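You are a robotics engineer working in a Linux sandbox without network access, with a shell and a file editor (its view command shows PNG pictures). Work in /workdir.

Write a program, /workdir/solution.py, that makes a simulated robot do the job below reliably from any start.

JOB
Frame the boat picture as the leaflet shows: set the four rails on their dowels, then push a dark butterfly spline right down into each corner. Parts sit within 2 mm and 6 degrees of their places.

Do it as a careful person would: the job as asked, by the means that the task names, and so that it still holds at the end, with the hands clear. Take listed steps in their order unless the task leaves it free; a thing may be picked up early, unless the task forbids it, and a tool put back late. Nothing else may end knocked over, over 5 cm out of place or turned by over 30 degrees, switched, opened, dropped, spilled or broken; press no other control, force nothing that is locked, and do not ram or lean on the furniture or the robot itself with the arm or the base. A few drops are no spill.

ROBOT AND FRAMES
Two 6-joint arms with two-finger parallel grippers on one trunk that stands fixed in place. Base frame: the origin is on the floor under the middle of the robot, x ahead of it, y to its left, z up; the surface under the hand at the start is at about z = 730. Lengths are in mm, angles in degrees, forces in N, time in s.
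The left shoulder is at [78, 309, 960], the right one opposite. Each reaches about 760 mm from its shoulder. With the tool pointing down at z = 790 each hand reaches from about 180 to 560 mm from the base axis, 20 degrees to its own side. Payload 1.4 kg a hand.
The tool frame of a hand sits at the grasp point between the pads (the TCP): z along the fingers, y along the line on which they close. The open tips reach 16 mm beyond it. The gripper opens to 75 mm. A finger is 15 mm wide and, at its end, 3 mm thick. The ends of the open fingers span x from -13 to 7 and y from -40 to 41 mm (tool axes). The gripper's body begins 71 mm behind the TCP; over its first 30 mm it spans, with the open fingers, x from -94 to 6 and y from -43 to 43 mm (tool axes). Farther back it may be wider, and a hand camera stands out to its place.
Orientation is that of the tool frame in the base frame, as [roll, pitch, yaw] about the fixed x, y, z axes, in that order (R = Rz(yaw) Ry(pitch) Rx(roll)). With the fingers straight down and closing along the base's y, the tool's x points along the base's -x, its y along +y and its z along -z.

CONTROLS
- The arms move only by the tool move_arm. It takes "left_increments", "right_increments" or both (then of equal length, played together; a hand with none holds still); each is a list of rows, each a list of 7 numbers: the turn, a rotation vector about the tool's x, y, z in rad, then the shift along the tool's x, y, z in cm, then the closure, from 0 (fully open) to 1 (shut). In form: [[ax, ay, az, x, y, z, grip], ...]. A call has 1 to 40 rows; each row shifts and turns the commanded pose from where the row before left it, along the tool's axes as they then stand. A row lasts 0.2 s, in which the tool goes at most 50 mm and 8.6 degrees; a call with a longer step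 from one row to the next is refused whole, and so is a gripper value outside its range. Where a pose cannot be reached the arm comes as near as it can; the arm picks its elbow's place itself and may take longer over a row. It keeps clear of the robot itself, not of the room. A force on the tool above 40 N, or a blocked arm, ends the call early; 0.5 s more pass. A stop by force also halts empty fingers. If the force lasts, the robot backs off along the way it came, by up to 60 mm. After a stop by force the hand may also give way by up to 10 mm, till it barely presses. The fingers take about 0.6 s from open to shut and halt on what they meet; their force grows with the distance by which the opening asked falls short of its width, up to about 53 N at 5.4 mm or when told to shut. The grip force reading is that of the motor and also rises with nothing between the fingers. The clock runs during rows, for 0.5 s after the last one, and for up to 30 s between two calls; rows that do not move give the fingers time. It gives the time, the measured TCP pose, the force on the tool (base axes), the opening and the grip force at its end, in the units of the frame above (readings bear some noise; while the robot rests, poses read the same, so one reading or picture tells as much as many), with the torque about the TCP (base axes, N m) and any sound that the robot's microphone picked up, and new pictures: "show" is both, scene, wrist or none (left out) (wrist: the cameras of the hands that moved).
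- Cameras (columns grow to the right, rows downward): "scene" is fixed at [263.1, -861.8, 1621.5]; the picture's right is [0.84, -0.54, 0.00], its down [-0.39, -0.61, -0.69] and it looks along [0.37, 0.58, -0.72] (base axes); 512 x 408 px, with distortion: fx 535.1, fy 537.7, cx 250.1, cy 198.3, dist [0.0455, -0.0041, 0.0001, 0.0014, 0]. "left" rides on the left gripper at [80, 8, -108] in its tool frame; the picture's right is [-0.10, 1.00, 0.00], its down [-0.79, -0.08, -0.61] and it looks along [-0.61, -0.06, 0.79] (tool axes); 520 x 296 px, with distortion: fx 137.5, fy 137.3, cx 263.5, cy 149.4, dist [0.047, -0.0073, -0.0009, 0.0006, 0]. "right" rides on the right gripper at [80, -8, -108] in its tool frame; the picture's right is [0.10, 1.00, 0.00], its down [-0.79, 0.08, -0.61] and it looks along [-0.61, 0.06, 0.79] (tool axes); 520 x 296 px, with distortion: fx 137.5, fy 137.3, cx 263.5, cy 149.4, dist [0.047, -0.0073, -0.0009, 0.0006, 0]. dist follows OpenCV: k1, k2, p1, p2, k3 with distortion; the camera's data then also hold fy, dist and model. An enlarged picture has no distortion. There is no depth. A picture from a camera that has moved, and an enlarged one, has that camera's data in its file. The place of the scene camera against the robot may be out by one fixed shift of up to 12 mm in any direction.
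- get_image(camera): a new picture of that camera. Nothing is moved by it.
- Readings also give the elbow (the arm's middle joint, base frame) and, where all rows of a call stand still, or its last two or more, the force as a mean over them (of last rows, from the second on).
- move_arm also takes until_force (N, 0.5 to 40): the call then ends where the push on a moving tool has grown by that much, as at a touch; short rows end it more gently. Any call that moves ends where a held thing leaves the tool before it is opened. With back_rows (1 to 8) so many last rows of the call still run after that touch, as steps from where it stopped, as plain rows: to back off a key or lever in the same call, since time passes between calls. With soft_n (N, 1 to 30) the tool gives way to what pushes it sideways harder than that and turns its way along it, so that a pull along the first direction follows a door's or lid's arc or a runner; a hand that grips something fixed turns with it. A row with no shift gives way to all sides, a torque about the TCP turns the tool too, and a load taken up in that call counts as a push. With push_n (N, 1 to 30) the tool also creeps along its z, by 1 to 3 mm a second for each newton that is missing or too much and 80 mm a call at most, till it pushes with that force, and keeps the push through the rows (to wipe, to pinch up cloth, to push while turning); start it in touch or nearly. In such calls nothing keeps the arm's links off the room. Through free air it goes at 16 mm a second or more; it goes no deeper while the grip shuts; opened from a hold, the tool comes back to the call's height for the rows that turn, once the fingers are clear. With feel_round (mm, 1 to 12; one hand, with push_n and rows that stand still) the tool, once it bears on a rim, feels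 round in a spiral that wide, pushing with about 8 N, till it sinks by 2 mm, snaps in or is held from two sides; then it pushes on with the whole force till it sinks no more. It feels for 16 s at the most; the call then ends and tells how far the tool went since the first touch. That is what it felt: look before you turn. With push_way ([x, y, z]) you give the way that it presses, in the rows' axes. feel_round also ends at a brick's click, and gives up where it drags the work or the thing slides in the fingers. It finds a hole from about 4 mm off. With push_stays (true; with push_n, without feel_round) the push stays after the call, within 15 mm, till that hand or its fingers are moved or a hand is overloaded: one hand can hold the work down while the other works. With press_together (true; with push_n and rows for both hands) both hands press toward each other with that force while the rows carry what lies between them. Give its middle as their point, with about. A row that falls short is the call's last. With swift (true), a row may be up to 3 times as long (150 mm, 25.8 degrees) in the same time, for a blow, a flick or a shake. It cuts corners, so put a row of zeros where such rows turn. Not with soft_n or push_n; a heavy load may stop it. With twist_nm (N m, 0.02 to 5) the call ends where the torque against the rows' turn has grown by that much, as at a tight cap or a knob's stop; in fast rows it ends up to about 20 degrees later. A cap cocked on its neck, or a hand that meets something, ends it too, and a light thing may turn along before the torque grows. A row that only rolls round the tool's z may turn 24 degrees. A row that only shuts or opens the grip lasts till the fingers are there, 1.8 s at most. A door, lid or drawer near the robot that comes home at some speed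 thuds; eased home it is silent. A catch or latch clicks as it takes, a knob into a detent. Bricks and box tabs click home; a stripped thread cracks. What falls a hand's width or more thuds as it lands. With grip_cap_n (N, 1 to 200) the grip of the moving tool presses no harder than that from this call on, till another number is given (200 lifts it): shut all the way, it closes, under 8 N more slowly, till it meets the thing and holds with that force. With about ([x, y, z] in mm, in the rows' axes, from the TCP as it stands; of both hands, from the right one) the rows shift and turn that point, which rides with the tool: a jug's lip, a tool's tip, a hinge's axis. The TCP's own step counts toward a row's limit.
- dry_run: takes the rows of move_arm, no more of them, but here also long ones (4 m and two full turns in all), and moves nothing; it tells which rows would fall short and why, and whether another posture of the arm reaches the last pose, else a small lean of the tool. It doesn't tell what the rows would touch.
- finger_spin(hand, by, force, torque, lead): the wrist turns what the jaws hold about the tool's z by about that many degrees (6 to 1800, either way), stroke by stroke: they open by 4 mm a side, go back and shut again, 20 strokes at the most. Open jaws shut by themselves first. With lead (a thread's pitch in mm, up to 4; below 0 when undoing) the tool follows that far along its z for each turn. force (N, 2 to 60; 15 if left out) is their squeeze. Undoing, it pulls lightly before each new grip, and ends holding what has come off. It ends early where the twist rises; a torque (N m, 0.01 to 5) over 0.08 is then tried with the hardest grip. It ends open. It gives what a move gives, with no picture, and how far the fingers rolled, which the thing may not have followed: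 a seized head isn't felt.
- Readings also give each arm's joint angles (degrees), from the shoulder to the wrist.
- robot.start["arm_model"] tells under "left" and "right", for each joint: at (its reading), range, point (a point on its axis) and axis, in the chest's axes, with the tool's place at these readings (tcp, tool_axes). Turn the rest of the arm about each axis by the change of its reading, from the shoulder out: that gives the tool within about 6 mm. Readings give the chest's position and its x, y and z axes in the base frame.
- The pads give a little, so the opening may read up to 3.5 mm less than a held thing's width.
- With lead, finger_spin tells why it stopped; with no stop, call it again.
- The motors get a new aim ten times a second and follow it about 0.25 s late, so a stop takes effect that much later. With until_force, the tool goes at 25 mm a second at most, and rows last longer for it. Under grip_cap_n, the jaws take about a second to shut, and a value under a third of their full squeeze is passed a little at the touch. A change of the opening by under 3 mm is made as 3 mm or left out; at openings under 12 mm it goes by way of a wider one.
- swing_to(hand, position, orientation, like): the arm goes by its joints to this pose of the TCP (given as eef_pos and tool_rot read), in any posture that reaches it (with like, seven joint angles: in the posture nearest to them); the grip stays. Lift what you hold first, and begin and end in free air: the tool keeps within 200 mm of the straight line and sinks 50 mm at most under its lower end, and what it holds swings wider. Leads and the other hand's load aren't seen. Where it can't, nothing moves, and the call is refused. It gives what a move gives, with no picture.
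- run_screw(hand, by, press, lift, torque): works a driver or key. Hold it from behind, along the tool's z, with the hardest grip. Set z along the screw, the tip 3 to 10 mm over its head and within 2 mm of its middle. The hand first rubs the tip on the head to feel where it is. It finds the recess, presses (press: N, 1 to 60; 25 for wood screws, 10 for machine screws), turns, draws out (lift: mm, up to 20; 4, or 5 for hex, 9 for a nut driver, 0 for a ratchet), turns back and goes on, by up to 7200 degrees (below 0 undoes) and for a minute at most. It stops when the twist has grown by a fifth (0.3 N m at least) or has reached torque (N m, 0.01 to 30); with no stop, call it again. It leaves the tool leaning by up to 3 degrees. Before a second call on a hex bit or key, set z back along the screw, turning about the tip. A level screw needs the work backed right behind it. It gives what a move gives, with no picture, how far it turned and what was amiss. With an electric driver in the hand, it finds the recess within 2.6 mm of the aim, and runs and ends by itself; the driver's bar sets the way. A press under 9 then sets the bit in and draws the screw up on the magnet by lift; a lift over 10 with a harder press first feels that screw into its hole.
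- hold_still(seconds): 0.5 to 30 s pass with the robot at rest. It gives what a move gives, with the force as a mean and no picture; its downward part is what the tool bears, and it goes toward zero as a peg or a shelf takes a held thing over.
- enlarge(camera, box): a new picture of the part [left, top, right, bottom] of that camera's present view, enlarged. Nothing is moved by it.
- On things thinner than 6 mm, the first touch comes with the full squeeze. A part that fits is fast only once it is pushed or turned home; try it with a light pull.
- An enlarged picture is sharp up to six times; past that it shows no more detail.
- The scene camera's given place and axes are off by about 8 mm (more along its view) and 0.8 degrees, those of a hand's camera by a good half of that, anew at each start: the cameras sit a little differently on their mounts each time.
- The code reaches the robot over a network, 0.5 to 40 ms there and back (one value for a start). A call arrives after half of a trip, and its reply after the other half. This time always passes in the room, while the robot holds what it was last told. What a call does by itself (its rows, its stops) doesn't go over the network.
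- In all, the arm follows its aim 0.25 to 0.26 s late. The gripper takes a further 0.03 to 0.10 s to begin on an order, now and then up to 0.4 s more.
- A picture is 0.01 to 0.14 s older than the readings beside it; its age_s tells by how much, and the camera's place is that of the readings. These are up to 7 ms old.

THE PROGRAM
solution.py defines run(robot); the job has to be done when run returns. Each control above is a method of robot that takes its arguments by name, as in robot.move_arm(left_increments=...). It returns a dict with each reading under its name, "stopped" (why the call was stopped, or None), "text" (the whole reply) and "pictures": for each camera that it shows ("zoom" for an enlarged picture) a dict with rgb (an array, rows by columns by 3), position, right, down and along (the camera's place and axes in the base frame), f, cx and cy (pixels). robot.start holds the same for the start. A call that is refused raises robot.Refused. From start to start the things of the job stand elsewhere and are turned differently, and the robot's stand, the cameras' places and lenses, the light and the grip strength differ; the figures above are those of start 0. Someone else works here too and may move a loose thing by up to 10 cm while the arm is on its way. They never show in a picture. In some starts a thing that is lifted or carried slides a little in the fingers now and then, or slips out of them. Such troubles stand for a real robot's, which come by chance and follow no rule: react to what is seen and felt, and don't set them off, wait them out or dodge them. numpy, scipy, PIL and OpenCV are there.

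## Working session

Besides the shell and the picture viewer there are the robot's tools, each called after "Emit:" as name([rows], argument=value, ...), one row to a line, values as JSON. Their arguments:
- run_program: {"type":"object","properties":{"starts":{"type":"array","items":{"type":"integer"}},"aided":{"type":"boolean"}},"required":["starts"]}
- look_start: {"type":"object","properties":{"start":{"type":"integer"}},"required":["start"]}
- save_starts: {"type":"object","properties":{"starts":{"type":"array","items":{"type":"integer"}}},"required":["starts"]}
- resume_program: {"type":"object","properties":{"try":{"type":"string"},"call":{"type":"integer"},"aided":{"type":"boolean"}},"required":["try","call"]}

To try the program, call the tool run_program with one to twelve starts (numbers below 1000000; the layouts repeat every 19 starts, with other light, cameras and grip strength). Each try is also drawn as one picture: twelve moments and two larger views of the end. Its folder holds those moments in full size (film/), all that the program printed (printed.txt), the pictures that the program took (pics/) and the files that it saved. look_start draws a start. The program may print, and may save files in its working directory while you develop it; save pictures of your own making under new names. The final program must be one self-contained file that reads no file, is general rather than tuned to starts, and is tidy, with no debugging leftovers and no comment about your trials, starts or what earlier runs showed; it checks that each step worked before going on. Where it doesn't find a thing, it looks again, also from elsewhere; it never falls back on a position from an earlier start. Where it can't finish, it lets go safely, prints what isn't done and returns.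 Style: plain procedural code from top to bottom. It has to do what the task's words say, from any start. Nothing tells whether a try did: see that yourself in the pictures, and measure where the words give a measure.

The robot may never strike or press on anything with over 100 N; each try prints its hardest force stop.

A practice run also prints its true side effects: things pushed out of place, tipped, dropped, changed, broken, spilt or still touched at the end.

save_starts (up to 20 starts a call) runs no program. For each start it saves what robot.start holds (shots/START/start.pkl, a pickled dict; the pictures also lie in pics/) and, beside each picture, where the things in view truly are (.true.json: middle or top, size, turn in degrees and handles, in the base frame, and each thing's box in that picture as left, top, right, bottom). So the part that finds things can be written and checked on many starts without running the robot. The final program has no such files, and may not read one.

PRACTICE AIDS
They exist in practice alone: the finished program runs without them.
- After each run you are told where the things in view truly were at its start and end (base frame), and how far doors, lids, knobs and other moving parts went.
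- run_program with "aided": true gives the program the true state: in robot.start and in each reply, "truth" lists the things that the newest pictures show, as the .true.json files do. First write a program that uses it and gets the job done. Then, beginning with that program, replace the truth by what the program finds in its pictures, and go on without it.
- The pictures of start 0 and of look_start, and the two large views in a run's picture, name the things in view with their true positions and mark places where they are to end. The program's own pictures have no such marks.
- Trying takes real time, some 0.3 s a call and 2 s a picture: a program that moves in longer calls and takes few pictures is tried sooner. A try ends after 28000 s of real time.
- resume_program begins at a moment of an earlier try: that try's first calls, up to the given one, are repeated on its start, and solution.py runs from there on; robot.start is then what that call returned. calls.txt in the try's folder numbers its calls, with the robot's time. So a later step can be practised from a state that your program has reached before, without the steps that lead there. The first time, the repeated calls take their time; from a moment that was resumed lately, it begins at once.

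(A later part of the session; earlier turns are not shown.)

```bash
cd /workdir && sed -n 900,1450p solution.py
```

```text
def calibrate_arm(hand, count):
    """Look at the picture with the wrist in postures as different as it can take."""
    options = [T for distance in (230, 280, 350) for T in viewpoints(hand, W.picture[:3, 3], distance)[:70]]
    if not options:
        return
    postures = np.array([joints_for(hand, T) for T in options]) * (1, 1, 1, 1, 1, 0.7)
    chosen = [0]
    while len(chosen) < count:
        chosen.append(np.linalg.norm(postures[:, None] - postures[chosen], axis=2).min(1).argmax())
    for index in sorted(chosen, key=lambda index: postures[index, 5]):
        travel(hand, options[index])
        if not sight_picture(snap(hand, square(W.picture[:3, 3], 150))):
            sight_picture(snap(hand, square(W.picture[:3, 3], 260)))


# ---------------------------------------------------------------- finding the parts

WOOD, GREEN = -1, 1      # what the map of surfaces holds
# Distance, choice, slant and heading of a look; only a slanting one shows the holes of a rail that lies on its side.
WAYS_TO_LOOK = [(340, 0), (340, 1), (250, 0, 45, 0), (250, 0, 45, 60), (250, 0, 45, -60),
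                (340, 2), (340, 3), (280, 1, 45)]
COMPASS = np.array([(math.cos(a), math.sin(a)) for a in np.arange(32) * math.pi / 16])
UPRIGHT = np.array([rz(yaw) for yaw in range(0, 180, 2)])
ANY_WAY_UP = np.array([rz(yaw) @ ry(pitch) @ rx(roll) for pitch in range(-90, 1, 6) for roll in range(-90, 90, 6)
                       for yaw in np.arange(0, 360, 6 / max(math.cos(math.radians(pitch)), 0.05))])


def holes_in(view, z, point, radius, contrast):
    """Dark round spots with wood all round them, as points on the level z."""
    corner, shape = np.array(point[:2]) - radius, (2 * radius, 2 * radius)
    grey = np.log(view.rgb.astype(np.float32).mean(2) + 10) * (view.covered == 0)
    grey = cv2.GaussianBlur(top_down(view, grey, z, corner, shape, 1), (0, 0), 1.2)
    wood = top_down(view, colours(view).wood.astype(np.float32), z, corner, shape, 1)
    ways = np.round(7.5 * COMPASS[::4]).astype(int)
    depth = np.min([np.roll(grey, way, (0, 1)) for way in ways], 0) - grey
    depth *= (np.mean([np.roll(wood, way, (0, 1)) for way in ways], 0) > 0.7) & (grey > 1)
    spots = []
    for row, column in np.argwhere((depth > contrast) & (depth == cv2.dilate(depth, np.ones((11, 11))))):
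        patch = grey[max(row - 5, 0):row + 6, max(column - 5, 0):column + 6]
        if patch.shape == (11, 11):
            weight = np.maximum(grey[row, column] + 0.6 * depth[row, column] - patch, 0)
            centre = np.array([weight.sum(0), weight.sum(1)]) @ np.arange(-5, 6) / weight.sum()
            spots.append(np.r_[corner + (column, row) + centre, z])
    return spots


def rail_at(view, kind, middle, yaw, any_roll):
    """The best fit of a rail whose holes lie on either side of a point.
    Rolled poses are tried if level ones fit poorly."""
    best = None
    for rolls in ((0,), (-14, 14), (-90, -65, -35, 35, 65, 90) * any_roll):
        turns = [rz(yaw + turn) @ rx(roll) for turn in (0, 180) for roll in rolls]
        best = first_good([best] + [fit([view], EDGES[kind], pose(R, middle - 7 * R[:, 2]), 4.5)
                                    for R in turns if R[:, 2] @ unit(view.T[:3, 3] - middle) > 0.25], 1)
        if best and (best.score > 0.85 or best.score < 0.45 and not any_roll):
            break
    return best


def rails_in(view, point, radius, on_picture):
    """The rails whose two holes show in a view, the best first. Those that an earlier search
    missed are also looked for by faint holes and on their sides."""
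    missed = set(lacking()) & set(RAILS) if on_picture or W.surveys > 1 else set()
    spots = holes_in(view, TABLE + 20, point, radius, 0.09 if missed else 0.22)
    found, eye = [], view.T[:3, 3]
    dowels = apply(W.picture, np.c_[DOWELS, np.full(8, 10)])
    for (a, b), kind in itertools.product(itertools.combinations(spots, 2), RAILS):
        at_dowels = all(np.linalg.norm(dowels - hole, axis=1).min() < 15 for hole in (a, b))
        middle = eye + ((a + b) / 2 - eye) * 2 * HOLE_AT[kind] / np.linalg.norm(a - b)
        if (at_dowels and not on_picture or not TABLE - 5 < middle[2] < TABLE + 57
                or beyond_base(nearer_hand(middle), middle) > 700):
            continue
        best = rail_at(view, kind, middle, bearing(a - b), kind in missed)
        if best is None or best.hits < 150 or not rests(kind, best.T):
            continue
        holes = project(view, apply(best.T, [(sign * HOLE_AT[kind], 0, 7) for sign in (1, -1)]))
        off = np.linalg.norm(holes[:, None] - project(view, np.array([a, b])), axis=2).min(1).max()
        on_side = tilt(best.T[:3, 2]) > 45
        if best.score > 0.73 + 0.12 * at_dowels - 0.07 * on_side and off < 2.5 * view.f / np.linalg.norm(middle - eye):
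            # Top and bottom look alike, but a rail that fell on its side has rolled rather than swapped ends.
            T = best.T @ pose(ry(180 * (on_side and best.T[:3, 0] @ W.fallen_along < 0)))
            # A long rail's half also fits a short rail, so in doubt the short one wins.
            found.append(SimpleNamespace(kind=kind, T=T, score=best.score - 0.08 * (kind == "long"), attempts=0))
    return sorted(found, key=lambda part: -part.score)


def rests(kind, T):
    """Whether a part could be lying at a pose, on the table or on something flat."""
    return (TABLE - 9 < box_corners(kind, T)[:, 2].min() < TABLE + 36 and (kind == "spline" or tilt(T[:3, 0]) > 55)
            and distances(T[:3, 3], raised(W.picture, -20), (*np.add(BASE, 3), 23)) > 0)


def brown_blobs(view, z, leeway=0):
    """Patches with the colour and size of a spline: their places on the level z and their outlines."""
    scale = view.f / np.linalg.norm(cast(view, np.array(view.covered.shape[::-1]) / 2, z) - view.T[:3, 3])
    disc = cv2.getStructuringElement(cv2.MORPH_ELLIPSE, (2 * int(scale) + 1,) * 2)
    mask = cv2.morphologyEx(colours(view, leeway).brown.astype(np.uint8), cv2.MORPH_CLOSE, disc)
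    blobs = []
    for outline in cv2.findContours(cv2.morphologyEx(mask, cv2.MORPH_OPEN, disc),
                                    cv2.RETR_EXTERNAL, cv2.CHAIN_APPROX_NONE)[0]:
        outline = outline[:, 0]
        point = cast(view, outline.mean(0), z)
        ray = apply(inv(view.T), point)
        area = (cv2.contourArea(outline) + len(outline) / 2) * (ray[2] / view.f) ** 2 * unit(ray)[2]
        if 140 < area < 1000 and tilt(point - view.T[:3, 3]) < 60:
            blobs.append(SimpleNamespace(point=point, outline=outline))
    return blobs


def outline_poses(view, blob, near, turns, count):
    """The poses, among the given turns, at which a spline's outline best matches a blob's."""
    eye = view.T[:3, 3]
    ray = cast(view, blob.outline.mean(0), eye[2] - 100) - eye
    centre = eye + unit(ray) * np.linalg.norm(near - eye)
    across = unit(np.cross(ray, view.T[:3, 0]))
    ways = COMPASS @ np.array([across, np.cross(unit(ray), across)])
    rays = np.c_[(blob.outline - view.centre) / view.f, np.ones(len(blob.outline))] @ view.T[:3, :3].T
    distance = np.linalg.norm(centre - eye)
    extent = (rays / (rays @ unit(ray))[:, None] @ ways.T).max(0) * distance + 0.3 * distance / view.f
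    corners = (SPLINE_CORNERS @ turns.transpose(0, 2, 1)).astype(np.float32)
    corners /= 1 + (corners @ unit(ray).astype(np.float32))[..., None] / distance
    model = (corners @ ways.T.astype(np.float32)).max(1)
    centring = np.eye(len(ways)) - ways @ ways.T * 2 / len(ways)
    zoom = ((model @ centring) @ extent + 1000) / (((model @ centring) ** 2).sum(1) + 1000)
    misfit = abs((extent - zoom[:, None] * model) @ centring).mean(1) + 4 * abs(zoom - 1)
    poses = []
    for index in np.argsort(misfit)[:300]:
        if all(abs((T[:3, :3] * turns[index]).sum(0)).min() < 0.97 for T in poses):
            aside = (extent - zoom[index] * model[index]) @ ways * 2 / len(ways)
            poses.append(pose(turns[index], eye + (centre + aside - eye) / zoom[index]))
            if len(poses) == count:
                break
    return poses


def spline_fits(view, near, turns, count, blockers):
    """Fits of a spline to the brown patch nearest to a point, first to its core, then to its wider outline."""
    for leeway in (0, 0.08):
        blob = min(brown_blobs(view, near[2], leeway), key=lambda blob: np.linalg.norm(blob.point - near), default=None)
        if blob is not None and np.linalg.norm(blob.point - near) < 22:
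            for T in outline_poses(view, blob, near, turns, count):
                yield fit([view], EDGES["spline"], T, 0.9, (5, 5, 5, 4, 4, 4), blockers)


def straightened(kind, T):
    """A loose part's pose without the small tilts that come from the fit alone."""
    if kind in RAILS:
        level = unit(np.cross((0, 0, 1), T[:3, 0]))
        if abs(T[2, 1]) > 0.13:
            return T
        return pose(np.array([T[:3, 0], level, np.cross(T[:3, 0], level)]).T, T[:3, 3])
    axis = abs(T[2, :3]).argmax()
    return T if tilt(T[:3, axis]) > 8 else pose(lined_up(T[:3, :3], axis, (0, 0, 1)), T[:3, 3])


def seated_parts():
    return [(kind, W.picture @ SLOTS[kind][index]) for kind, index in W.seated]


def overlap(part, kind, T):
    """Whether a part that was found is the one at a pose."""
    along, across, _ = abs(rz(-bearing(T[:, 0])) @ (part.T - T)[:3, 3])
    if kind == "spline" or part.kind == "spline":
        return kind == part.kind and math.hypot(along, across) < 14
    return along < 110 and across < 14 and abs(T[:3, 0] @ part.T[:3, 0]) > 0.9


def on_the_table(point, ground):
    """Whether a point is on the arms' part of the table. Toward its ends, ground must show all round it."""
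    return (point[0] > STAND_FRONT + 30 and beyond_base(nearer_hand(point), point) < 610
            and (abs(point[1]) < 490 or share_on(ground, point[:2] + 32 * COMPASS) > 0.76))


def take_stock(view, point, radius, on_picture=False):
    """Enter what a wide view shows: bare wood, boards, loose rails and, with a score of 0, patches that
    may be splines. From afar, red keys look like splines and dowels like holes, so these count only if asked for."""
    if W.held:
        fill_hull(view.covered, project(view, box_corners(W.held.kind, view.tool @ W.held.in_hand, 4)))
    masks, eye = colours(view), view.T[:3, 3]
    rows, columns = np.ogrid[:MAP_SHAPE[0], :MAP_SHAPE[1]]
    steep = np.hypot(MAP_CORNER[0] + MAP_CELL * columns - eye[0],
                     MAP_CORNER[1] + MAP_CELL * rows - eye[1]) < 1.3 * (eye[2] - TABLE)
    W.surface[steep & (on_map(view, masks.wood, TABLE) > 0.6)] = WOOD
    W.surface[steep & (on_map(view, masks.green, TABLE + BOARD_HEIGHT) > 0.6)] = GREEN
    found = rails_in(view, point, radius, on_picture)
    explained = W.mistakes + [part.T[:3, 3] for part in loose("spline")]
    explained += [raised(T, 7)[:3, 3] for kind, T in seated_parts() if kind == "spline"]
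    ground = on_map(view, masks.wood | masks.green, TABLE + BOARD_HEIGHT / 2)
    for blob in brown_blobs(view, TABLE + 17):
        pixel = blob.outline.mean(0)
        local = abs(apply(inv(W.picture), cast(view, pixel, TABLE + BASE_HEIGHT + KEY_TOP)))
        if (on_the_table(blob.point, ground) and (on_picture or (local[:2] > np.add(KEY_BLOCK, 4)).any())
                and all(np.linalg.norm(cast(view, pixel, place[2]) - place) > 15 for place in explained)):
            found.append(SimpleNamespace(kind="spline", T=pose(None, blob.point), score=0, attempts=0))
    for part in found:
        same = [known for known in W.parts if overlap(part, known.kind, known.T)]
        if (not any(overlap(part, *seated) for seated in seated_parts())
                and all(part.score > known.score for known in same)):
            W.parts = [known for known in W.parts if not overlap(part, known.kind, known.T)] + [part]


def beyond_base(hand, point):
    return np.linalg.norm(flat(point - arm_base(hand)))


def find_boards():
    """The two green boards, from the map of surfaces."""
    def stencil(local):
        return 2.0 * (local < BOARD_HALF).all(2) - (local < BOARD_HALF + 16).all(2)

    left = (MAP_CORNER[1] + MAP_CELL * np.arange(MAP_SHAPE[0]))[:, None] > 0
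    matches = [best_match(W.surface * half, stencil, 200, range(0, 90, 3), TABLE + BOARD_HEIGHT / 2)
               for half in (left, ~left)]
    W.boards = [T for match, T in matches if match > 3000]


def look_around(hand, point, way=0, on_picture=False):
    point = np.array([point[0], point[1], TABLE])
    distance, *angle = WAYS_TO_LOOK[way % len(WAYS_TO_LOOK)]
    if look_at(hand, point, distance, *angle):
        take_stock(snap(hand, square(point, 0.56 * distance)), point, 260, on_picture)


def loose(kind):
    return [part for part in W.parts if part.kind == kind and part.score]


def open_slots(kind):
    return [index for index in range(len(SLOTS[kind])) if (kind, index) not in W.seated]


def lacking():
    return [kind for kind in KINDS if len(loose(kind)) < len(open_slots(kind))]


def close_views(hand, kind, T, margin=12):
    """Sharp pictures of a spline, or of each half of a rail."""
    if kind == "spline":
        return [snap(hand, box_corners(kind, T, margin))]
    half = HALF_SIZE[kind][0] / 2
    return [snap(hand, apply(T, prism_corners(rectangle(half - 12, 14 + margin, (sign * half, 0)), -7, 7)))
            for sign in (1, -1)]


def part_fits(views, part, anew, others):
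    """Fits of a loose part, first from its last pose, then from poses near that or from its outline."""
    if part.kind in RAILS:
        for along, across in itertools.product((0, 4, -4), (0, 3, -3, 6, -6)):
            shift = rz(bearing(part.T[:, 0])) @ (along, across, 0)
            yield fit(views, EDGES[part.kind], shifted(part.T, shift), 3.5, blockers=others)
        return
    for reach in (1.2, 3) if part.score else ():
        yield fit(views, EDGES[part.kind], part.T, reach, blockers=others)
    for turns in [(UPRIGHT, 2), (ANY_WAY_UP, 8)] if anew else [(part.T[None, :3, :3], 1)]:
        yield from spline_fits(views[0], part.T[:3, 3], *turns, others)


def right_way_round(views, kind, result, blockers):
    """A part's fit or, if it is better, that of a rail turned end for end; only the mitres tell these apart."""
    if kind in RAILS:
        turned = fit(views, EDGES[kind], result.T @ pose(rz(180)), 2.4, blockers=blockers)
        return turned if turned.score > result.score + 0.03 else result
    return result


def refit(hand, part, anew=False):
    """Measure a loose part from where the hand is."""
    views = close_views(hand, part.kind, part.T)
    others = blocking([(known.kind, known.T) for known in W.parts if known is not part and known.score]
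                      + seated_parts())
    best = first_good((result for result in part_fits(views, part, anew, others) if rests(part.kind, result.T)), 0.9)
    best = best and right_way_round(views, part.kind, best, others)
    if best is None or best.score < 0.72 or best.hits < 70:
        return False
    part.T, part.score = straightened(part.kind, best.T), best.score
    W.parts = [known for known in W.parts if known is part or not overlap(part, known.kind, known.T)]
    return True


def forget(part):
    W.parts = [known for known in W.parts if known is not part]


def examine(part):
    """Take a close look at a part. If it isn't there, look round for it."""
    point = part.T[:3, 3]
    hand = nearer_hand(point)
    for choice in (0, W.surveys):
        if look_at(hand, point, 230 if part.kind in RAILS else 190, choice) and refit(hand, part, anew=True):
            return True
    forget(part)
    W.mistakes.append(point)
    look_around(hand, point)
    find_boards()
    return False


def examine_patches():
    """Look closely at the brown patches until all splines are accounted for."""
    for _ in range(10):
        patches = [part for part in W.parts if not part.score]
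        if not patches or "spline" not in lacking():
            return
        examine(min(patches, key=lambda part: (on_the_picture(part), -part.T[1, 3])))


def on_the_picture(part):
    return distances(part.T[:3, 3], W.picture, BASE) < 10


def search_near(point, way=0):
    """Look for parts that are lacking round a point."""
    if lacking():
        look_around(nearer_hand(point), point, way, on_picture=True)
        examine_patches()


def survey():
    """Look over the whole table; each survey does so from other angles."""
    way, W.surveys, W.mistakes = W.surveys, W.surveys + 1, []
    for hand in sorted(HANDS, key=lambda hand: apart(aimed_pose(hand), rest_pose(hand))[0], reverse=True):
        for x, y in ((330, 110), (480, 140), (640, 170), (650, 300), (640, 430), (480, 400), (330, 380)):
            look_around(hand, (x, y * SIDE[hand]), way)
    find_boards()
    examine_patches()
    for board in W.boards:
        if lacking():
            look_around(nearer_hand(board[:3, 3]), board[:2, 3] + (60, 0), way)
            examine_patches()
    if way:
        search_near(W.picture[:3, 3], way - 1)

# ---------------------------------------------------------------- planning

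# The finger's solid, slice by slice: z, its back edge, its front edge and its thickness.
FINGER_SLICES = [(16, 3, 4.5, 3), (14, -3.5, 4.5, 3.3), (12, -10.4, 4.5, 3.6), (8, -13.5, 4.6, 4.3),
                 (3, -17.7, 4.7, 5.1), (-4, -23.5, 5, 6.2), (-13, -31, 5.1, 7.8), (-25, -41, 5.3, 13),
                 (-40, -53, 5.5, 19), (-60, -68, 5.5, 27)]
FINGER_POINTS = np.array([(x, y, z) for z, back, front, thickness in FINGER_SLICES
                          for x in np.linspace(back, front, 6) for y in (0, thickness)])
BODY_POINTS = np.array([(x, y, -68) for x in np.linspace(-94, 6, 6) for y in np.linspace(-48, 48, 5)]
                       + list(itertools.product((64, 96), (-24, 0, 24), (-92, -124))), float)
STAND = (pose(None, (STAND_FRONT - 100, 0, TABLE + 130)), (100, 700, 42))
HOVER = 42
TRAIL = 220      # towed by a dowel, the picture swings in behind it like a cart of this length


def obstacles(*without):
    """Boxes, as pose and half size, for all that is known to stand on the table, and for the robot's stand."""
    boxes = [STAND, (W.picture, (*MAT, MAT_TOP)), (raised(W.picture, -10), (*BASE, 10)),
             (W.picture, (*KEY_BLOCK, KEY_TOP))]
    boxes += [(W.picture @ pose(None, (*centre, 0)), (3, 3, DOWEL_TOP)) for centre in DOWELS]
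    boxes += [(T, (BOARD_HALF, BOARD_HALF, BOARD_HEIGHT / 2)) for T in W.boards]
    boxes += [(T, HALF_SIZE[kind]) for kind, T in seated_parts()]
    return boxes + [part_box(part) for part in W.parts if not any(part is left_out for left_out in without)]


def part_box(part):
    return part.T, HALF_SIZE[part.kind] if part.score else (13, 13, 16)


def ground_box(part):
    """The rectangle that a part covers, seen from above."""
    return pose(rz(bearing(part.T[:, 0])), part.T[:3, 3]), HALF_SIZE[part.kind][:2] if part.kind in RAILS else (12, 12)


def distances(points, T, half):
    """How far points are from a box; below zero inside it."""
    beyond = abs((points - T[:3, 3]) @ T[:3, :3])[..., :len(half)] - half
    return np.linalg.norm(np.maximum(beyond, 0), axis=-1) + np.minimum(beyond.max(-1), 0)


def clearance(tool, width, boxes):
    """The least distance of a hand from the table and the boxes."""
    points = apply(tool, np.vstack([finger(FINGER_POINTS, 1, width), finger(FINGER_POINTS, -1, width), BODY_POINTS]))
    near = [box for box in boxes if distances(tool[:3, 3], *box) < 170]
    return min([points[:, 2].min() - TABLE] + [distances(points, *box).min() for box in near])


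def within_reach(hand, tool, spare=2):
    return slack(hand, tool) > spare and slack(hand, raised(tool, HOVER)) > spare - 3


def tips_at(R, pitch, width, point):
    """The tool pose whose pads lie on either side of a point, with the lowest fingertip at its height."""
    T = pose(R, point - R @ (-2.5 + 0.07 * pitch, 0, 12))
    tips = apply(T, np.vstack([finger(FINGER_OUTLINE[1:4], sign, width) for sign in (1, -1)]))
    return raised(T, point[2] - tips[:, 2].min())


def grips(part):
    """Ways to hold a loose part, the plainest first; if it proves hard to take, also more askew
    and in a shuffled order. An exact one is fit for putting the part in."""
    T, rail = part.T, part.kind in RAILS
    if rail:
        reach = HALF_SIZE[part.kind][0] - 42
        leans = (0, 3, -3, 6, -6, 10, -10) + (20, -20, 32, -32) * (part.attempts > 4)
        ways = itertools.product((1, 2), (0, 8, 16, 24, 32, -8, -16, -24), leans,
                                 (0, 12, -12, 24, -24, 45, -45, reach, -reach))
    else:
        ways = itertools.product(range(3), sorted((*range(-36, 37, 6), 39), key=abs), (0, 4, -4), (0,))
    found = []
    for (axis, pitch, lean, along), sign in itertools.product(ways, (1, -1)):
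        closing, width = sign * T[:3, axis], 2 * HALF_SIZE[part.kind][axis]
        slope = math.degrees(math.asin(np.clip(closing[2], -1, 1)))
        if abs(slope) > (46 if rail else 30) or abs(lean) > 10 and abs(lean - slope) > abs(slope):
            continue
        height = HALF_SIZE[part.kind][3 - axis] if rail else np.ptp(apply(T, SPLINE_CORNERS)[:, 2]) / 2
        R = pointing_down(bearing(closing) + 90, pitch, lean - slope)
        point = apply(T, (along, 0, 0)) + (0, 0, max(3.7 - height, height - 12) - 0.07 * abs(lean) * rail)
        cost = 0.25 * abs(pitch) * (1 + (pitch < 0)) + 1.5 * abs(lean) + 0.2 * abs(along) + 10 * (axis - rail)
        found.append(SimpleNamespace(
            hold=inv(T) @ tips_at(R, pitch, width, point), axis=axis, width=width,
            cost=cost + W.dice.uniform(0, 4 * np.clip(part.attempts - 3, 0, 5)),
            exact=abs(lean) <= 4 and abs(along) < 25 and axis == rail and (not rail or -1 < pitch < 20)))
    return sorted(found, key=lambda grip: grip.cost)


def squeezed(in_hand, axis):
    """A part's pose in the hand once the pads have centred it and squared it up."""
    return pose(lined_up(in_hand[:3, :3], axis, (0, 1, 0)), in_hand[:3, 3] * (1, 0, 1))


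def sunk(part):
    """By how much a part seems to lie below its ground, which shows the arm's error in height there."""
    on_board = any(distances(part.T[:3, 3], board, (BOARD_HALF - 8,) * 2) < 0 for board in W.boards)
    return max(TABLE + BOARD_HEIGHT * on_board - corners_of(part.kind, part.T)[:, 2].min(), 0)


def usable_grips(hand, part):
    """The grips that the hand can take, each with the widest opening that there is room for.
    If the part proves hard to take, the fingers may graze what stands beside it."""
    boxes, error, room = obstacles(part), sunk(part), np.clip(5 - 0.6 * part.attempts, -3, 1.5)
    for grip in grips(part):
        tool = part.T @ grip.hold
        if within_reach(hand, tool):
            grip.opening = next((grip.width + extra for extra in (16, 10) if all(
                clearance(raised(tool, error), width, boxes) > room
                for width in (grip.width, grip.width + extra))), None)
            if grip.opening:
                grip.in_hand = squeezed(inv(grip.hold), grip.axis)
                yield grip


def turned_ways(kind, T):
    """The poses at which a part looks as it does at T."""
    turns = (np.eye(3), rz(180), rx(180), ry(180)) if kind == "spline" else (np.eye(3),)
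    return [T @ pose(R) for R in turns]


def share_of_slots(hand, kind):
    """The open slots that fall to a hand: as many as it has parts for, and those most to its side."""
    def lead(index):
        point = apply(W.picture, SLOTS[kind][index][:3, 3])
        return beyond_base(hand, point) - beyond_base(other(hand), point)

    others = sum(nearer_hand(part.T[:3, 3]) != hand for part in loose(kind))
    return sorted(open_slots(kind), key=lead)[:max(1, len(open_slots(kind)) - others)]


def way_in(hand, kind, in_hand, width, margin):
    """The index of the slot that suits a held part best, and the part's pose in the hand as it goes in."""
    found = []
    for index, turned in itertools.product(share_of_slots(hand, kind), turned_ways(kind, in_hand)):
        tool = W.picture @ SLOTS[kind][index] @ inv(turned)
        if (tool[2, 2] < -0.78 and within_reach(hand, tool, 5 * margin - 1)
                and clearance(raised(tool, 7 if kind == "spline" else 1), width + 7, obstacles()) > 2 * margin - 1.7):
            found.append((slack(hand, tool), index, turned))
    return max(found, key=lambda entry: entry[0])[1:] if found else None


def grip_for_slot(hand, part):
    """A grip with which a part can go straight into its slot."""
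    return next((grip for grip in usable_grips(hand, part)
                 if grip.exact and way_in(hand, part.kind, grip.in_hand, grip.width, margin=1)), None)


def footprint(kind, T, margin):
    x, y, z = HALF_SIZE[kind] + margin
    return apply(T, ring(rectangle(x, y), -z + margin, 8, trim=0)[:, :3])


def free_places(hand, kind, part=None):
    """Poses for a part on level ground near an arm, well away from all else, the handiest first."""
    found = []
    crowd = [part_box(known) for known in W.parts if known is not part] + [(W.picture, np.add(BASE, 25))]
    for x, y, yaw in itertools.product(range(260, 560, 20), range(150, 450, 25), (0, 25, -25)):
        point = np.array([x, y * SIDE[hand], TABLE + HALF_SIZE[kind][2]])
        T = pose(rz(bearing(point - arm_base(hand)) + 90 + yaw), point)
        rim = footprint(kind, T, 10)
        on_board = any(distances(rim, board, (BOARD_HALF,) * 2).max() < 0 for board in W.boards)
        on_table = (share_on(W.surface, footprint(kind, T, 40)) > 0.9 and rim[:, 0].min() > STAND_FRONT + 40
                    and all(distances(rim, board, (BOARD_HALF,) * 2).min() > 6 for board in W.boards))
        room = min(distances(np.vstack([rim, point]), *box).min() for box in crowd)
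        if (on_board or on_table) and room > 20 and beyond_base(hand, point) < 480:
            towpath = max(250 - abs(rim[:, 1]).min(), 0) * on_table
            cost = 0.2 * abs(beyond_base(hand, point) - 330) + 0.4 * abs(yaw) + max(60 - room, 0) + towpath
            found.append((cost, raised(T, BOARD_HEIGHT * on_board)))
    return [T for _, T in sorted(found, key=lambda entry: entry[0])]


def way_down(hand, kind, in_hand, width, places, part=None):
    """The tool pose that sets a held part down at one of the places, as nearly the right way up as the hand
    can turn it, so that it tips the rest of the way. Also gives the part's tilt there."""
    boxes, up = obstacles(part), in_hand[:3, 2]
    if kind in RAILS:
        pitch, most_roll, spins = -math.atan(in_hand[2, 0] / in_hand[0, 0]), 40, (0, 180)
    else:
        up = up * (-np.sign(up[2]) or 1)
        pitch, most_roll, spins = math.atan2(-up[0], -up[2]), 15, (0, 180, 90, 270)
    pitch, roll = np.degrees([pitch, math.atan2(up[1], math.hypot(up[0], up[2]))])
    for place, spin in itertools.product(places[:25], spins):
        R = pointing_down(bearing(place[:, 0]) + spin, np.clip(pitch, -36, 39), np.clip(roll, -most_roll, most_roll))
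        tool = pose(R, place[:3, 3] - R @ in_hand[:3, 3])
        tool = raised(tool, place[2, 3] - HALF_SIZE[kind][2] - corners_of(kind, tool @ in_hand)[:, 2].min())
        if within_reach(hand, tool, 4) and clearance(tool, width + 12, boxes) > 1:
            return tool, tilt(R @ up)
    return None


def grip_for_setting_aside(hand, part):
    """A grip with which a part can be set down elsewhere, the right way up if possible."""
    places, best = free_places(hand, part.kind, part), (math.inf, None)
    for grip in usable_grips(hand, part):
        if grip.cost > best[0]:
            break
        way = way_down(hand, part.kind, grip.in_hand, grip.width, places, part)
        if way and grip.cost + 3 * way[1] < best[0]:
            best = (grip.cost + 3 * way[1], grip)
    return best[1]


def hooks(hand, rail):
    """A pose of the shut fingers, leaning outward, that hooks behind a far rail; and the way to pull.
    A rail that has tipped over a board's edge climbs back only if it is pulled by its upper end."""
    outward = unit(flat(rail.T[:3, 3] - arm_base(hand)))
    across = unit(np.cross((0, 0, 1), rail.T[:3, 0]))
    away, boxes, found = across * np.sign(across @ outward), obstacles(rail), []
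    corner = max(rectangle(14, 7), key=lambda corner: (away + (0, 0, 1)) @ rail.T[:3, 1:3] @ corner)
    best_place, error = 72 * np.sign(rail.T[2, 0]) * (tilt(rail.T[:3, 2]) > 2.5), sunk(rail)
    for along, lean, pitch, flip in itertools.product(range(-72, 73, 8), range(15, 46, 3), (0, -12, 12, 24), (1, -1)):
        edge = apply(rail.T, (along, *corner))
        low = max(edge[2] - 9.5, TABLE + BOARD_HEIGHT + 3.5 - error)
        behind = 8 + (edge[2] - low) * math.tan(math.radians(lean + 9))
        tool = tips_at(pointing_down(bearing(away) + 90 * flip, pitch, -lean * flip), pitch, 0,
                       flat(edge) + away * behind + (0, 0, low))
        if edge[2] - low > 3.5 and within_reach(hand, tool, 1):
            found.append((0.5 * abs(along - best_place) + lean + 0.3 * abs(pitch) - 2 * (edge[2] - low)
                          + 0.1 * abs(motor_angles(hand, tool)[5]), tool))
    return next(((tool, -unit(away + outward)) for _, tool in sorted(found, key=lambda entry: entry[0])
                 if clearance(raised(tool, error), 0, boxes) > 1.5), None)
```

```bash
cd /workdir && sed -n 1450,1990p solution.py
```

```text
                 if clearance(raised(tool, error), 0, boxes) > 1.5), None)


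def in_the_way(rail, shift, room):
    """The parts that a rail would come too near if it slid by a shift."""
    swept = np.vstack([footprint(rail.kind, shifted(rail.T, s * shift), 0) for s in np.linspace(0.3, 1, 4)])
    return [part for part in W.parts if part is not rail and distances(swept, *ground_box(part)).min() < room]


def awkwardness(centres, yaws):
    """By how many mm the open slots would be too far from their arms, or too near the stand,
    with the picture at each of these places."""
    c, s, worst = np.cos(yaws)[:, None], np.sin(yaws)[:, None], np.full(len(yaws), -50.0)
    for kind in KINDS:
        if open_slots(kind):
            u, v = np.array([SLOTS[kind][index][:2, 3] for index in open_slots(kind)]).T
            x, y = centres[:, :1] + c * u - s * v, centres[:, 1:2] + s * u + c * v
            left, right = (np.hypot(x - arm_base(hand)[0], y - arm_base(hand)[1]) for hand in HANDS)
            sides = [nearer_hand(part.T[:3, 3]) for part in loose(kind)]
            share = np.clip(len(u) // 2, min(sides.count("left"), len(u)), max(len(u) - sides.count("right"), 0))
            far = np.where((left - right).argsort(1).argsort(1) < share, left, right) - 490
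            worst = np.maximum(worst, np.maximum(far, STAND_FRONT + 100 - x).max(1))
    return worst


def present_awkwardness():
    return awkwardness(W.picture[None, :2, 3], np.radians([bearing(W.picture[:, 0])]))[0]


def towing_holds():
    """For each hand, the best hold on each free dowel and each seated rail: hand, hold in the
    picture's frame, the handle's place there and its width."""
    handles = [(np.r_[centre, 4.2], 6, None) for centre in DOWELS
               if all(distances(apply(W.picture, (*centre, 7)), T, HALF_SIZE[kind]) > 0 for kind, T in seated_parts())]
    handles += [(SLOTS[kind][index][:3, 3] - (0, 0, 2.5), 28, SLOTS[kind][index])
                for kind, index in W.seated if kind in RAILS]
    for hand, (handle, width, slot) in itertools.product(HANDS, handles):
        point = apply(W.picture, handle)
        boxes = [box for box in obstacles() if distances(point + (0, 0, 3), *box) > 0]
        yaws = ([bearing(point - arm_base(hand)) + 180 + turn for turn in (0, 25, -25, 50, -50)] if slot is None
                else [bearing((W.picture @ slot)[:, 0]) + turn for turn in (0, 180)])
        for pitch, yaw in itertools.product((*range(0, 43, 6), 46), yaws):
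            tool = tips_at(pointing_down(yaw, pitch), pitch, width, point)
            if within_reach(hand, tool, 4) and clearance(tool, width + 14, boxes) > 1:
                yield SimpleNamespace(hand=hand, hold=inv(W.picture) @ tool, handle=handle, width=width, pitch=pitch)
                break


def plan_towing():
    """The straight pull that brings the picture best within reach."""
    best, yaw = None, math.radians(bearing(W.picture[:, 0]))
    outline = ring(rectangle(*BASE), 0, 16, trim=0)
    outline = outline[:, 0] + 1j * outline[:, 1]
    for hold in towing_holds():
        start, handle = apply(W.picture, hold.handle), complex(*hold.handle[:2])
        ends = np.array([complex(x, y) for x in range(270, 480, 12) for y in range(-216, 217, 12)])
        pulls = ends - complex(*start[:2])
        askew = np.angle(handle * np.exp(1j * yaw) * pulls.conj())
        keep = (abs(askew) < 1.7) & (abs(pulls) > 10) & (abs(ends - complex(*arm_base(hold.hand)[:2])) < 480)
        if not keep.any():
            continue
        pulls, askew, share = pulls[keep, None], askew[keep, None], np.linspace(0, 1, 10)
        trail = TRAIL if hold.width < 10 else math.inf
        yaws = yaw - askew + 2 * np.arctan(np.tan(askew / 2) * np.exp(-abs(pulls) * share / trail))
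        centres = complex(*start[:2]) + pulls * share - handle * np.exp(1j * yaws)
        rims = centres[..., None] + outline * np.exp(1j * yaws)[..., None]
        rims = np.stack([rims.real, rims.imag, 0 * rims.real], -1)
        awkward = awkwardness(np.c_[centres[:, -1].real, centres[:, -1].imag], yaws[:, -1])
        cost = awkward + 0.03 * abs(pulls[:, 0]) + 0.15 * hold.pitch + 3 * abs(askew[:, 0])
        for board in W.boards:
            gaps = distances(rims, board, (BOARD_HALF,) * 2).min(2)
            cost += 2.5 * np.maximum(np.minimum(gaps[:, 0], 12) - gaps.min(1), 0)
        struck = np.zeros((len(pulls), len(W.parts)), bool)
        for number, part in enumerate(W.parts):
            gaps = distances(rims, *ground_box(part)).min(2)
            struck[:, number] = gaps.min(1) < np.minimum(gaps[:, 0] - 1, 18)
            cost += struck[:, number] * (40 if part.kind in RAILS else 5)
        index = cost.argmin()
        if best is None or cost[index] < best.cost:
            best = SimpleNamespace(**vars(hold), cost=cost[index], gain=present_awkwardness() - awkward[index],
                                   pull=np.r_[pulls[index].real, pulls[index].imag, 0],
                                   struck=list(itertools.compress(W.parts, struck[index])))
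    return best


# ---------------------------------------------------------------- handling

MITRE_ROOM = 0.45     # a short rail goes in this far outward, to clear the long rails' ends


def grasp(hand, goal, width):
    """Lower the open fingers round a thing and shut them. True if they hold something of its width."""
    if not (settle(hand, raised(goal, 17), 1.5) and settle(hand, goal, 1)):
        return False
    set_opening(hand, 0)
    return width - 6 < opening(hand) < width + 4


def let_go(hand, width):
    """Open the fingers and draw them up along their pads, so as not to lift what leans on them."""
    set_opening(hand, width)
    W.held, closing = None, aimed_pose(hand)[:3, 1]
    push(hand, HOVER * unit((0, 0, 1) - closing[2] * closing))


def tow_picture(plan):
    """Pull the picture some way toward where both arms can work on it, after clearing its way."""
    if plan.struck:
        clear_one_of(plan.struck)
        return
    hand, W.tows = plan.hand, W.tows + 1
    set_opening(hand, plan.width + 14)
    if travel(hand, raised(W.picture @ plan.hold, HOVER)) and see_picture(hand):
        goal = W.picture @ plan.hold
        pull = plan.pull * min(1, (150 - 2 * plan.pitch) / np.linalg.norm(plan.pull))
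        while np.linalg.norm(pull) > 10 and (clearance(shifted(goal, pull), plan.width, [STAND]) < 0
                                             or not within_reach(hand, shifted(goal, pull), 0)):
            pull *= 0.9
        if grasp(hand, goal, plan.width):
            slide(hand, pull)
            W.picture = shifted(W.picture, flat((tool_pose(hand) - goal)[:3, 3]))
            W.place += 1
        let_go(hand, plan.width + 14)
    find_picture(hand)
    look_around(hand, W.picture[:3, 3] - (110, 0, 0))


def measure_grip(views):
    """Fit the held part, which may have slid in the fingers. False if it isn't seen."""
    held, tool = W.held, views[0].tool
    rail = held.kind in RAILS
    guesses = (tool @ pose(ry(turn), (along, 0, down)) @ held.in_hand for along, down, turn in itertools.product(
        (0, -7, 7, -14, 14) if rail else (0, -3, 3), (0, 4), (0, -10, 10, -22, 22)))
    best = first_good(itertools.chain(
        [fit(views, EDGES[held.kind], tool @ held.in_hand, 2.5 if rail else 1.5, (9, 9, 9, 2, 5, 5))],
        (fit(views, EDGES[held.kind], guess, 4 if rail else 2) for guess in guesses)))
    if best.score > 0.65:
        held.in_hand = inv(tool) @ best.T
    return best.score > 0.65


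def sits_still(views):
    """Whether the held part is as it was in the fingers. Against a dark pocket a spline's
    distance can't be told, so only a change across the line of sight counts."""
    if W.held.kind in RAILS:
        return measure_grip(views)
    expected = views[0].tool @ W.held.in_hand
    result = fit(views, EDGES["spline"], expected, 1.5, (1, 1, 1, 2, 5, 5))
    aside = np.cross((result.T - expected)[:3, 3], unit((expected - views[0].T)[:3, 3]))
    return result.score > 0.62 and np.linalg.norm(aside) < 0.6


def holding(hand):
    """Whether a part is still in the hand; if it has slipped out, remember where."""
    if W.held and opening(hand) < 4:
        print(f"A {NAMES[W.held.kind]} slipped out of the {hand} hand.")
        T = tool_pose(hand) @ W.held.in_hand
        W.held, W.fallen, W.fallen_along = None, T[:3, 3], T[:3, 0]
    return W.held is not None


def held_views(hand, margin):
    return close_views(hand, W.held.kind, tool_pose(hand) @ W.held.in_hand, margin)


def pick_up(hand, part, grip):
    """Take a loose part with a grip and lift it. True if it is in the hand."""
    set_opening(hand, grip.opening)
    planned = part.T
    if not (travel(hand, raised(part.T @ grip.hold, HOVER)) and refit(hand, part)):
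        return False
    goal = pose(rz(bearing((part.T @ grip.hold)[:, 1]) - bearing((planned @ grip.hold)[:, 1])) @ planned[:3, :3],
                part.T[:3, 3]) @ grip.hold
    distance, angle = apart(part.T, planned)
    if distance > 12 or angle > 40 or slack(hand, goal) < -3:
        return False
    if not grasp(hand, goal, grip.width):
        let_go(hand, grip.opening)
        return False
    forget(part)
    W.held = SimpleNamespace(hand=hand, kind=part.kind, in_hand=squeezed(inv(tool_pose(hand)) @ part.T, grip.axis),
                             width=grip.width, origin=goal, attempts=part.attempts)
    lift(hand, HOVER + 10)
    if holding(hand):
        measure_grip(held_views(hand, 10))
    return holding(hand)


def set_down(hand):
    """Put the held part down on a free place, or else back where it was. False if it slipped out."""
    held, blocked = W.held, []
    for attempt in range(7):
        places = [T for T in free_places(hand, held.kind) if all(apart(T, tried)[0] > 40 for tried in blocked)]
        way = way_down(hand, held.kind, held.in_hand, held.width, places)
        goal = way[0] if way else held.origin
        there = apart(aimed_pose(hand), raised(goal, HOVER))[0] < 15
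        arrived = travel(hand, raised(goal, HOVER))
        if not holding(hand):
            return False
        if not arrived:
            continue
        if not there and attempt < 3:
            point = (goal @ held.in_hand)[:3, 3]
            measure_grip(held_views(hand, 10))
            take_stock(snap(hand, square(point, 130)), point, 130)
            continue
        if settle(hand, raised(goal, 10), 1.5) and settle(hand, raised(goal, 1), 1.5):
            lift(hand, -2.5)
        if (tool_pose(hand) - goal)[2, 3] < 5 or attempt == 6:
            break
        blocked.append(goal @ held.in_hand)
        lift(hand, HOVER)
    if not holding(hand):
        return False
    T = tool_pose(hand) @ held.in_hand
    if held.kind in RAILS and tilt(T[:3, 2]) > 30:
        W.fallen = T[:3, 3]
    else:
        W.parts.append(SimpleNamespace(kind=held.kind, T=straightened(held.kind, T), score=0.5, attempts=held.attempts))
    let_go(hand, held.width + 12)
    return True


def misplacement(kind, T, slot):
    """How far a part's holes, or the corners of its foot, are beside and above their places in a slot."""
    probes = np.array([(sign * HOLE_AT.get(kind, 10), 0, -HALF_SIZE[kind][2]) for sign in (1, -1)])
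    off = apply(inv(slot) @ T, probes) - probes
    return np.linalg.norm(off[:, :2], axis=1).max(), off[:, 2].min(), off[:, 2].max()


def line_up(hand, slot):
    """Steer the held part by sight as it sinks toward its slot; going one way only keeps the joints'
    friction steady. Gives the slot's pose once the part hangs right over it, or None."""
    low = (tool_pose(hand) @ W.held.in_hand - W.picture @ slot)[2, 3]
    for step in range(18):
        if low < DOWEL_TOP + 1.5:
            lift(hand, 13)
            low += 11
        height = low - max(2.2, 0.55 * (low - 17))
        if not (nudge(hand, raised(W.picture @ slot, height) @ inv(W.held.in_hand)) and holding(hand)):
            return None
        views = held_views(hand, 30)
        result = sits_still(views) and first_good(fit_picture(views, W.picture, reach) for reach in (5, 2.4))
        if not result:
            return None
        level = rz(bearing(result.T[:, 0]))
        W.picture = pose(level, apply(result.T, slot[:3, 3]) - level @ slot[:3, 3])
        beside, low, _ = misplacement(W.held.kind, views[0].tool @ W.held.in_hand, W.picture @ slot)
        if beside < 0.65 + 0.03 * step and low < 21.5:
            return W.picture @ slot
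    return None


def lower_into(hand, target):
    """Let the lined-up part down into its slot. False if it stands on the rim instead."""
    def height():
        return (tool_pose(hand) @ W.held.in_hand - target)[2, 3]

    tips = apply(tool_pose(hand), FINGER_OUTLINE)[:, 2].min() - height() - W.picture[2, 3]
    end = max(DOWEL_TOP + 1.5 - tips, 0) if W.held.kind == "spline" else -0.5
    for goal in (9, 8, end, end, end):
        aim = (aimed_pose(hand) - tool_pose(hand))[2, 3]
        if height() > goal + 1.5 and aim > -6.5 and not lift(hand, max(goal - height(), -10), 2):
            return False
        if goal == 8 and height() > 11.5:
            return False
    return height() < max(end + 3, 6)


def put_in(hand):
    """Put the held part into a slot. Gives the slot's index, or None with the part perhaps still held."""
    kind = W.held.kind
    for _ in range(7):
        way = holding(hand) and way_in(hand, kind, W.held.in_hand, W.held.width, margin=0)
        if not way:
            return None
        index, W.held.in_hand = way
        slot = SLOTS[kind][index] @ pose(None, (0, MITRE_ROOM * (kind == "short"), 0))
        if not (travel(hand, raised(W.picture @ slot, HOVER) @ inv(W.held.in_hand)) and holding(hand)):
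            continue
        if not see_picture(hand):
            find_picture(hand)
            continue
        if not measure_grip(held_views(hand, 10)):
            continue
        target = line_up(hand, slot)
        if target is not None and lower_into(hand, target) or not holding(hand):
            let_go(hand, 2 * HALF_SIZE[kind][int(kind in RAILS)] + 7)
            return index
        lift(hand, 25)
    return None


def inspect(hand, kind, index):
    """Measure a part in its slot from where the hand is: its pose and its misplacement, or None."""
    views = close_views(hand, kind, W.picture @ SLOTS[kind][index], 30)
    picture = first_good(fit_picture(views, W.picture, reach) for reach in (5, 2.4))
    if picture is None:
        return None
    slot = picture.T @ SLOTS[kind][index]
    blockers = blocking([(other_kind, picture.T @ SLOTS[other_kind][at])
                         for other_kind, at in W.seated - {(kind, index)}])
    best = first_good((fit(views, EDGES[kind], raised(slot, height), 2.4 if kind in RAILS else 1.5, (9, 9, 9, 2, 5, 5),
                           blockers) for height in (0, 3, 7, 11, 14)), 0.9)
    best = right_way_round(views, kind, best, blockers)
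    if kind == "spline":      # its distance shows less well than that it stands in line with its pocket
        ray = unit((best.T - views[0].T)[:3, 3])
        best.T = shifted(best.T, ray * np.clip(flat((slot - best.T)[:3, 3]) @ ray / (1.02 - ray[2] ** 2), -7, 7))
    return (best.T, *misplacement(kind, best.T, slot)) if best.score > 0.6 else None


def press(hand, kind, index, proud, newtons):
    """Push a part that stands proud of its slot straight down with the shut fingertips. True if it took the force."""
    slot, options = W.picture @ SLOTS[kind][index], []
    top = raised(slot, HALF_SIZE[kind][2] + proud)[:3, 3]
    for pitch, turn in itertools.product(range(-24, 25, 8), range(0, 360, 30)):
        tool = tips_at(pointing_down(bearing(slot[:, 1]) + turn, pitch), pitch, 0, top)
        if within_reach(hand, tool, 4) and clearance(tool, 0, [STAND]) > 0:
            options.append((abs(pitch + 6) + 40 * bool(turn % 180) + 0.1 * apart(tool, aimed_pose(hand))[1], tool))
    if not options:
        return False
    hold = inv(W.picture) @ min(options, key=lambda entry: entry[0])[1]
    set_opening(hand, 0)
    if not (travel(hand, raised(W.picture @ hold, 30)) and see_picture(hand)):
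        return False
    goal, force = W.picture @ hold, 0
    if settle(hand, raised(goal, 12), 2) and settle(hand, raised(goal, 4), 1.5):
        idle = W.now[hand + "_contact_force"][2]
        for _ in range(3 + int(newtons / 3 + proud / 2)):
            aside = flat((goal - tool_pose(hand))[:3, 3])
            if force > newtons or not push(hand, 0.4 * aside - (0, 0, 3), 1.5):
                break
            force = W.now[hand + "_contact_force"][2] - idle
    lift(hand, HOVER + 10)
    return force > newtons


def confirm(hand, kind, index, looking=True):
    """Check that a part sits right down in its slot; looking tells whether the hand is over it already.
    A spline is pushed home first, and so is a rail that stands proud, harder each time.
    A part that still doesn't sit is a loose one again."""
    last, pushes = None, 0
    W.seated.add((kind, index))
    for attempt in range(5):
        if attempt or not looking:
            look_at(hand, apply(W.picture, SLOTS[kind][index][:3, 3]), 200, attempt - looking, slant=32)
        found = inspect(hand, kind, index) if see_picture(hand) or find_picture(hand) else None
        if found is None:
            continue
        last, beside, low, high = found
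        if beside < 1.8 and high < 1.5 and (kind in RAILS or (kind, index) in W.pushed):
            return True
        if beside < 2.5 and low < 12.5 and attempt < 4 and press(hand, kind, index, max(low, 0), 16 + 4 * pushes):
            W.pushed.add((kind, index))
            pushes += 1
    W.seated.discard((kind, index))
    W.pushed.discard((kind, index))
    if last is None:
        W.fallen = apply(W.picture, SLOTS[kind][index][:3, 3])
    else:
        W.parts.append(SimpleNamespace(kind=kind, T=last, score=0.5, attempts=0))
    return False


def rake(hand, rail):
    """Pull a rail that is beyond grasping toward the arm, after clearing its way."""
    hook = hooks(hand, rail)
    if hook is None:
        return False
    tool, way = hook
    length = np.clip(beyond_base(hand, rail.T[:3, 3]) - 525, 30, 100)
    while length > 25 and in_the_way(rail, way * length, 19):
        length -= 4
    blockers = in_the_way(rail, way * length, 19)
    if blockers:
        return clear_one_of(blockers)
    set_opening(hand, 0)
    planned = rail.T
    if not (travel(hand, raised(tool, HOVER)) and refit(hand, rail)) or apart(rail.T, planned)[0] > 10:
        return False
    goal = shifted(tool, (rail.T - planned)[:3, 3])
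    if settle(hand, raised(goal, 16), 1.5) and settle(hand, goal, 1.2):
        slide(hand, way * (length + 8))
        push(hand, -5 * way)
    lift(hand, HOVER)
    forget(rail)
    look_around(hand, planned[:3, 3] + way * length)
    find_boards()
    return True


def hand_for(part):
    """The hand on a part's side; the hands take turns at a stubborn part that both can reach."""
    hand = nearer_hand(part.T[:3, 3])
    if part.attempts > 2 and part.attempts % 2 and beyond_base(other(hand), part.T[:3, 3]) < 560:
        return other(hand)
    return hand


def clear_away(part):
    """Move a part to a free place near its arm, standing as it should."""
    hand = hand_for(part)
    grip = grip_for_setting_aside(hand, part)
    if grip is not None:
        return pick_up(hand, part, grip) and set_down(hand)
    if part.kind in RAILS and beyond_base(hand, part.T[:3, 3]) > 525:
        return rake(hand, part)
    neighbours = [known for known in W.parts if known is not part and distances(part.T[:3, 3], *part_box(known)) < 60]
    for known in neighbours:
        grip = examine(known) and grip_for_setting_aside(hand, known)
        if grip:
            return pick_up(hand, known, grip) and set_down(hand)
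    return False


def clear_one_of(parts):
    part = min(parts, key=lambda part: part.attempts)
    part.attempts += 1
    return examine(part) and clear_away(part)


def work_on(part, due):
    """Put a loose part in if it is due and can go straight there; else bring it to where it can."""
    part.attempts += 1
    if not examine(part):
        return
    hand = hand_for(part)
    for index in open_slots(part.kind):
        offs = [misplacement(part.kind, T, W.picture @ SLOTS[part.kind][index]) for T in turned_ways(part.kind, part.T)]
        if any(beside < 2.5 and high < 4 for beside, _, high in offs):
            forget(part)
            confirm(hand, part.kind, index, looking=False)
            return
    grip = grip_for_slot(hand, part) if due else None
    if grip is None:
        clear_away(part)
    elif pick_up(hand, part, grip):
        index = put_in(hand)
        if index is not None:
            confirm(hand, part.kind, index)
        elif holding(hand):
            set_down(hand)


# ---------------------------------------------------------------- the job

def start_up(robot):
    W.__dict__.clear()
    W.robot, W.now = robot, robot.start
    W.chest = np.array(robot.start["chest position"], float)
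    W.picture, W.sightings, W.place, W.misfit, W.tows = None, [], 0, 0, 0
    W.parts, W.seated, W.pushed, W.held = [], set(), set(), None
    W.fallen, W.fallen_along = None, np.zeros(3)
    W.boards, W.mistakes, W.surveys, W.surface = [], [], 0, np.zeros(MAP_SHAPE, np.float32)
    W.errors, W.unseat, W.aim, W.closure, W.mount, W.wood = {}, {}, {}, {}, {}, {}
    W.straightest = dict.fromkeys(HANDS, STRAIGHTEST)
    W.dice = np.random.default_rng(0)
    for hand in HANDS:
        set_errors(hand, np.zeros(11))
        W.aim[hand], W.closure[hand] = read_pose(hand), 0.0
        W.mount[hand] = inv(read_pose(hand)) @ camera_pose(robot.start["pictures"][hand])


def calibrate():
    if not all(calibrate_camera(hand) for hand in HANDS):
        print("The hand cameras could not be calibrated.")
        return False
    for hand in HANDS:
        if not find_picture(hand, sight_picture):
            print("The boat picture was not found.")
            return False
        calibrate_arm(hand, 6)
    return True


def bring_picture_near(stuck):
    """Tow the picture if that helps. False if it stays where it is."""
    tolerance = -50 if stuck else 27 if W.seated else 15
    plan = plan_towing() if present_awkwardness() > tolerance and W.tows < 16 else None
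    if plan is None or plan.gain < 6:
        return False
    tow_picture(plan)
    return True


def all_sit():
    """Look once more at each part in its slot."""
    def middle(slot):
        return apply(W.picture, SLOTS[slot[0]][slot[1]][:3, 3])

    return all(confirm(nearer_hand(middle(slot)), *slot, looking=False)
               for slot in sorted(W.seated, key=lambda slot: middle(slot)[1]))


def assemble():
    """Work through the leaflet's order: long rails, short rails, splines."""
    calibrated_near = False
    for _ in range(70):
        due = next((kind for kind in KINDS if open_slots(kind)), None)
        if due is None:
            if all_sit():
                return
        elif W.fallen is not None:
            point, W.fallen = W.fallen, None
            for way in range(5):
                search_near(point, way)
        elif not loose(due) or (lacking() and W.surveys < 2):
            if W.surveys > 7:
                return
            survey()
        else:
            strays = [part for part in W.parts if part.score and on_the_picture(part) and part.attempts < 8]
            part = min(strays or loose(due), key=lambda part: (part.attempts // 4, -part.T[1, 3]))
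            if not strays and bring_picture_near(stuck=part.attempts > 4):
                continue
            if not calibrated_near:
                calibrated_near = True
                for hand in HANDS:
                    calibrate_arm(hand, 4)
            work_on(part, part.kind == due)


def run(robot):
    start_up(robot)
    try:
        if calibrate():
            assemble()
    except Exception as error:
        print(f"The work ended early: {error!r}")
    if W.held and holding(W.held.hand):
        set_down(W.held.hand)
    for hand in HANDS:
        stow(hand)
    missing = [f"{len(open_slots(kind))} {NAMES[kind]}(s)" for kind in KINDS if open_slots(kind)]
    print("Not in place: " + ", ".join(missing) + "." if missing else "The picture is framed.")
```

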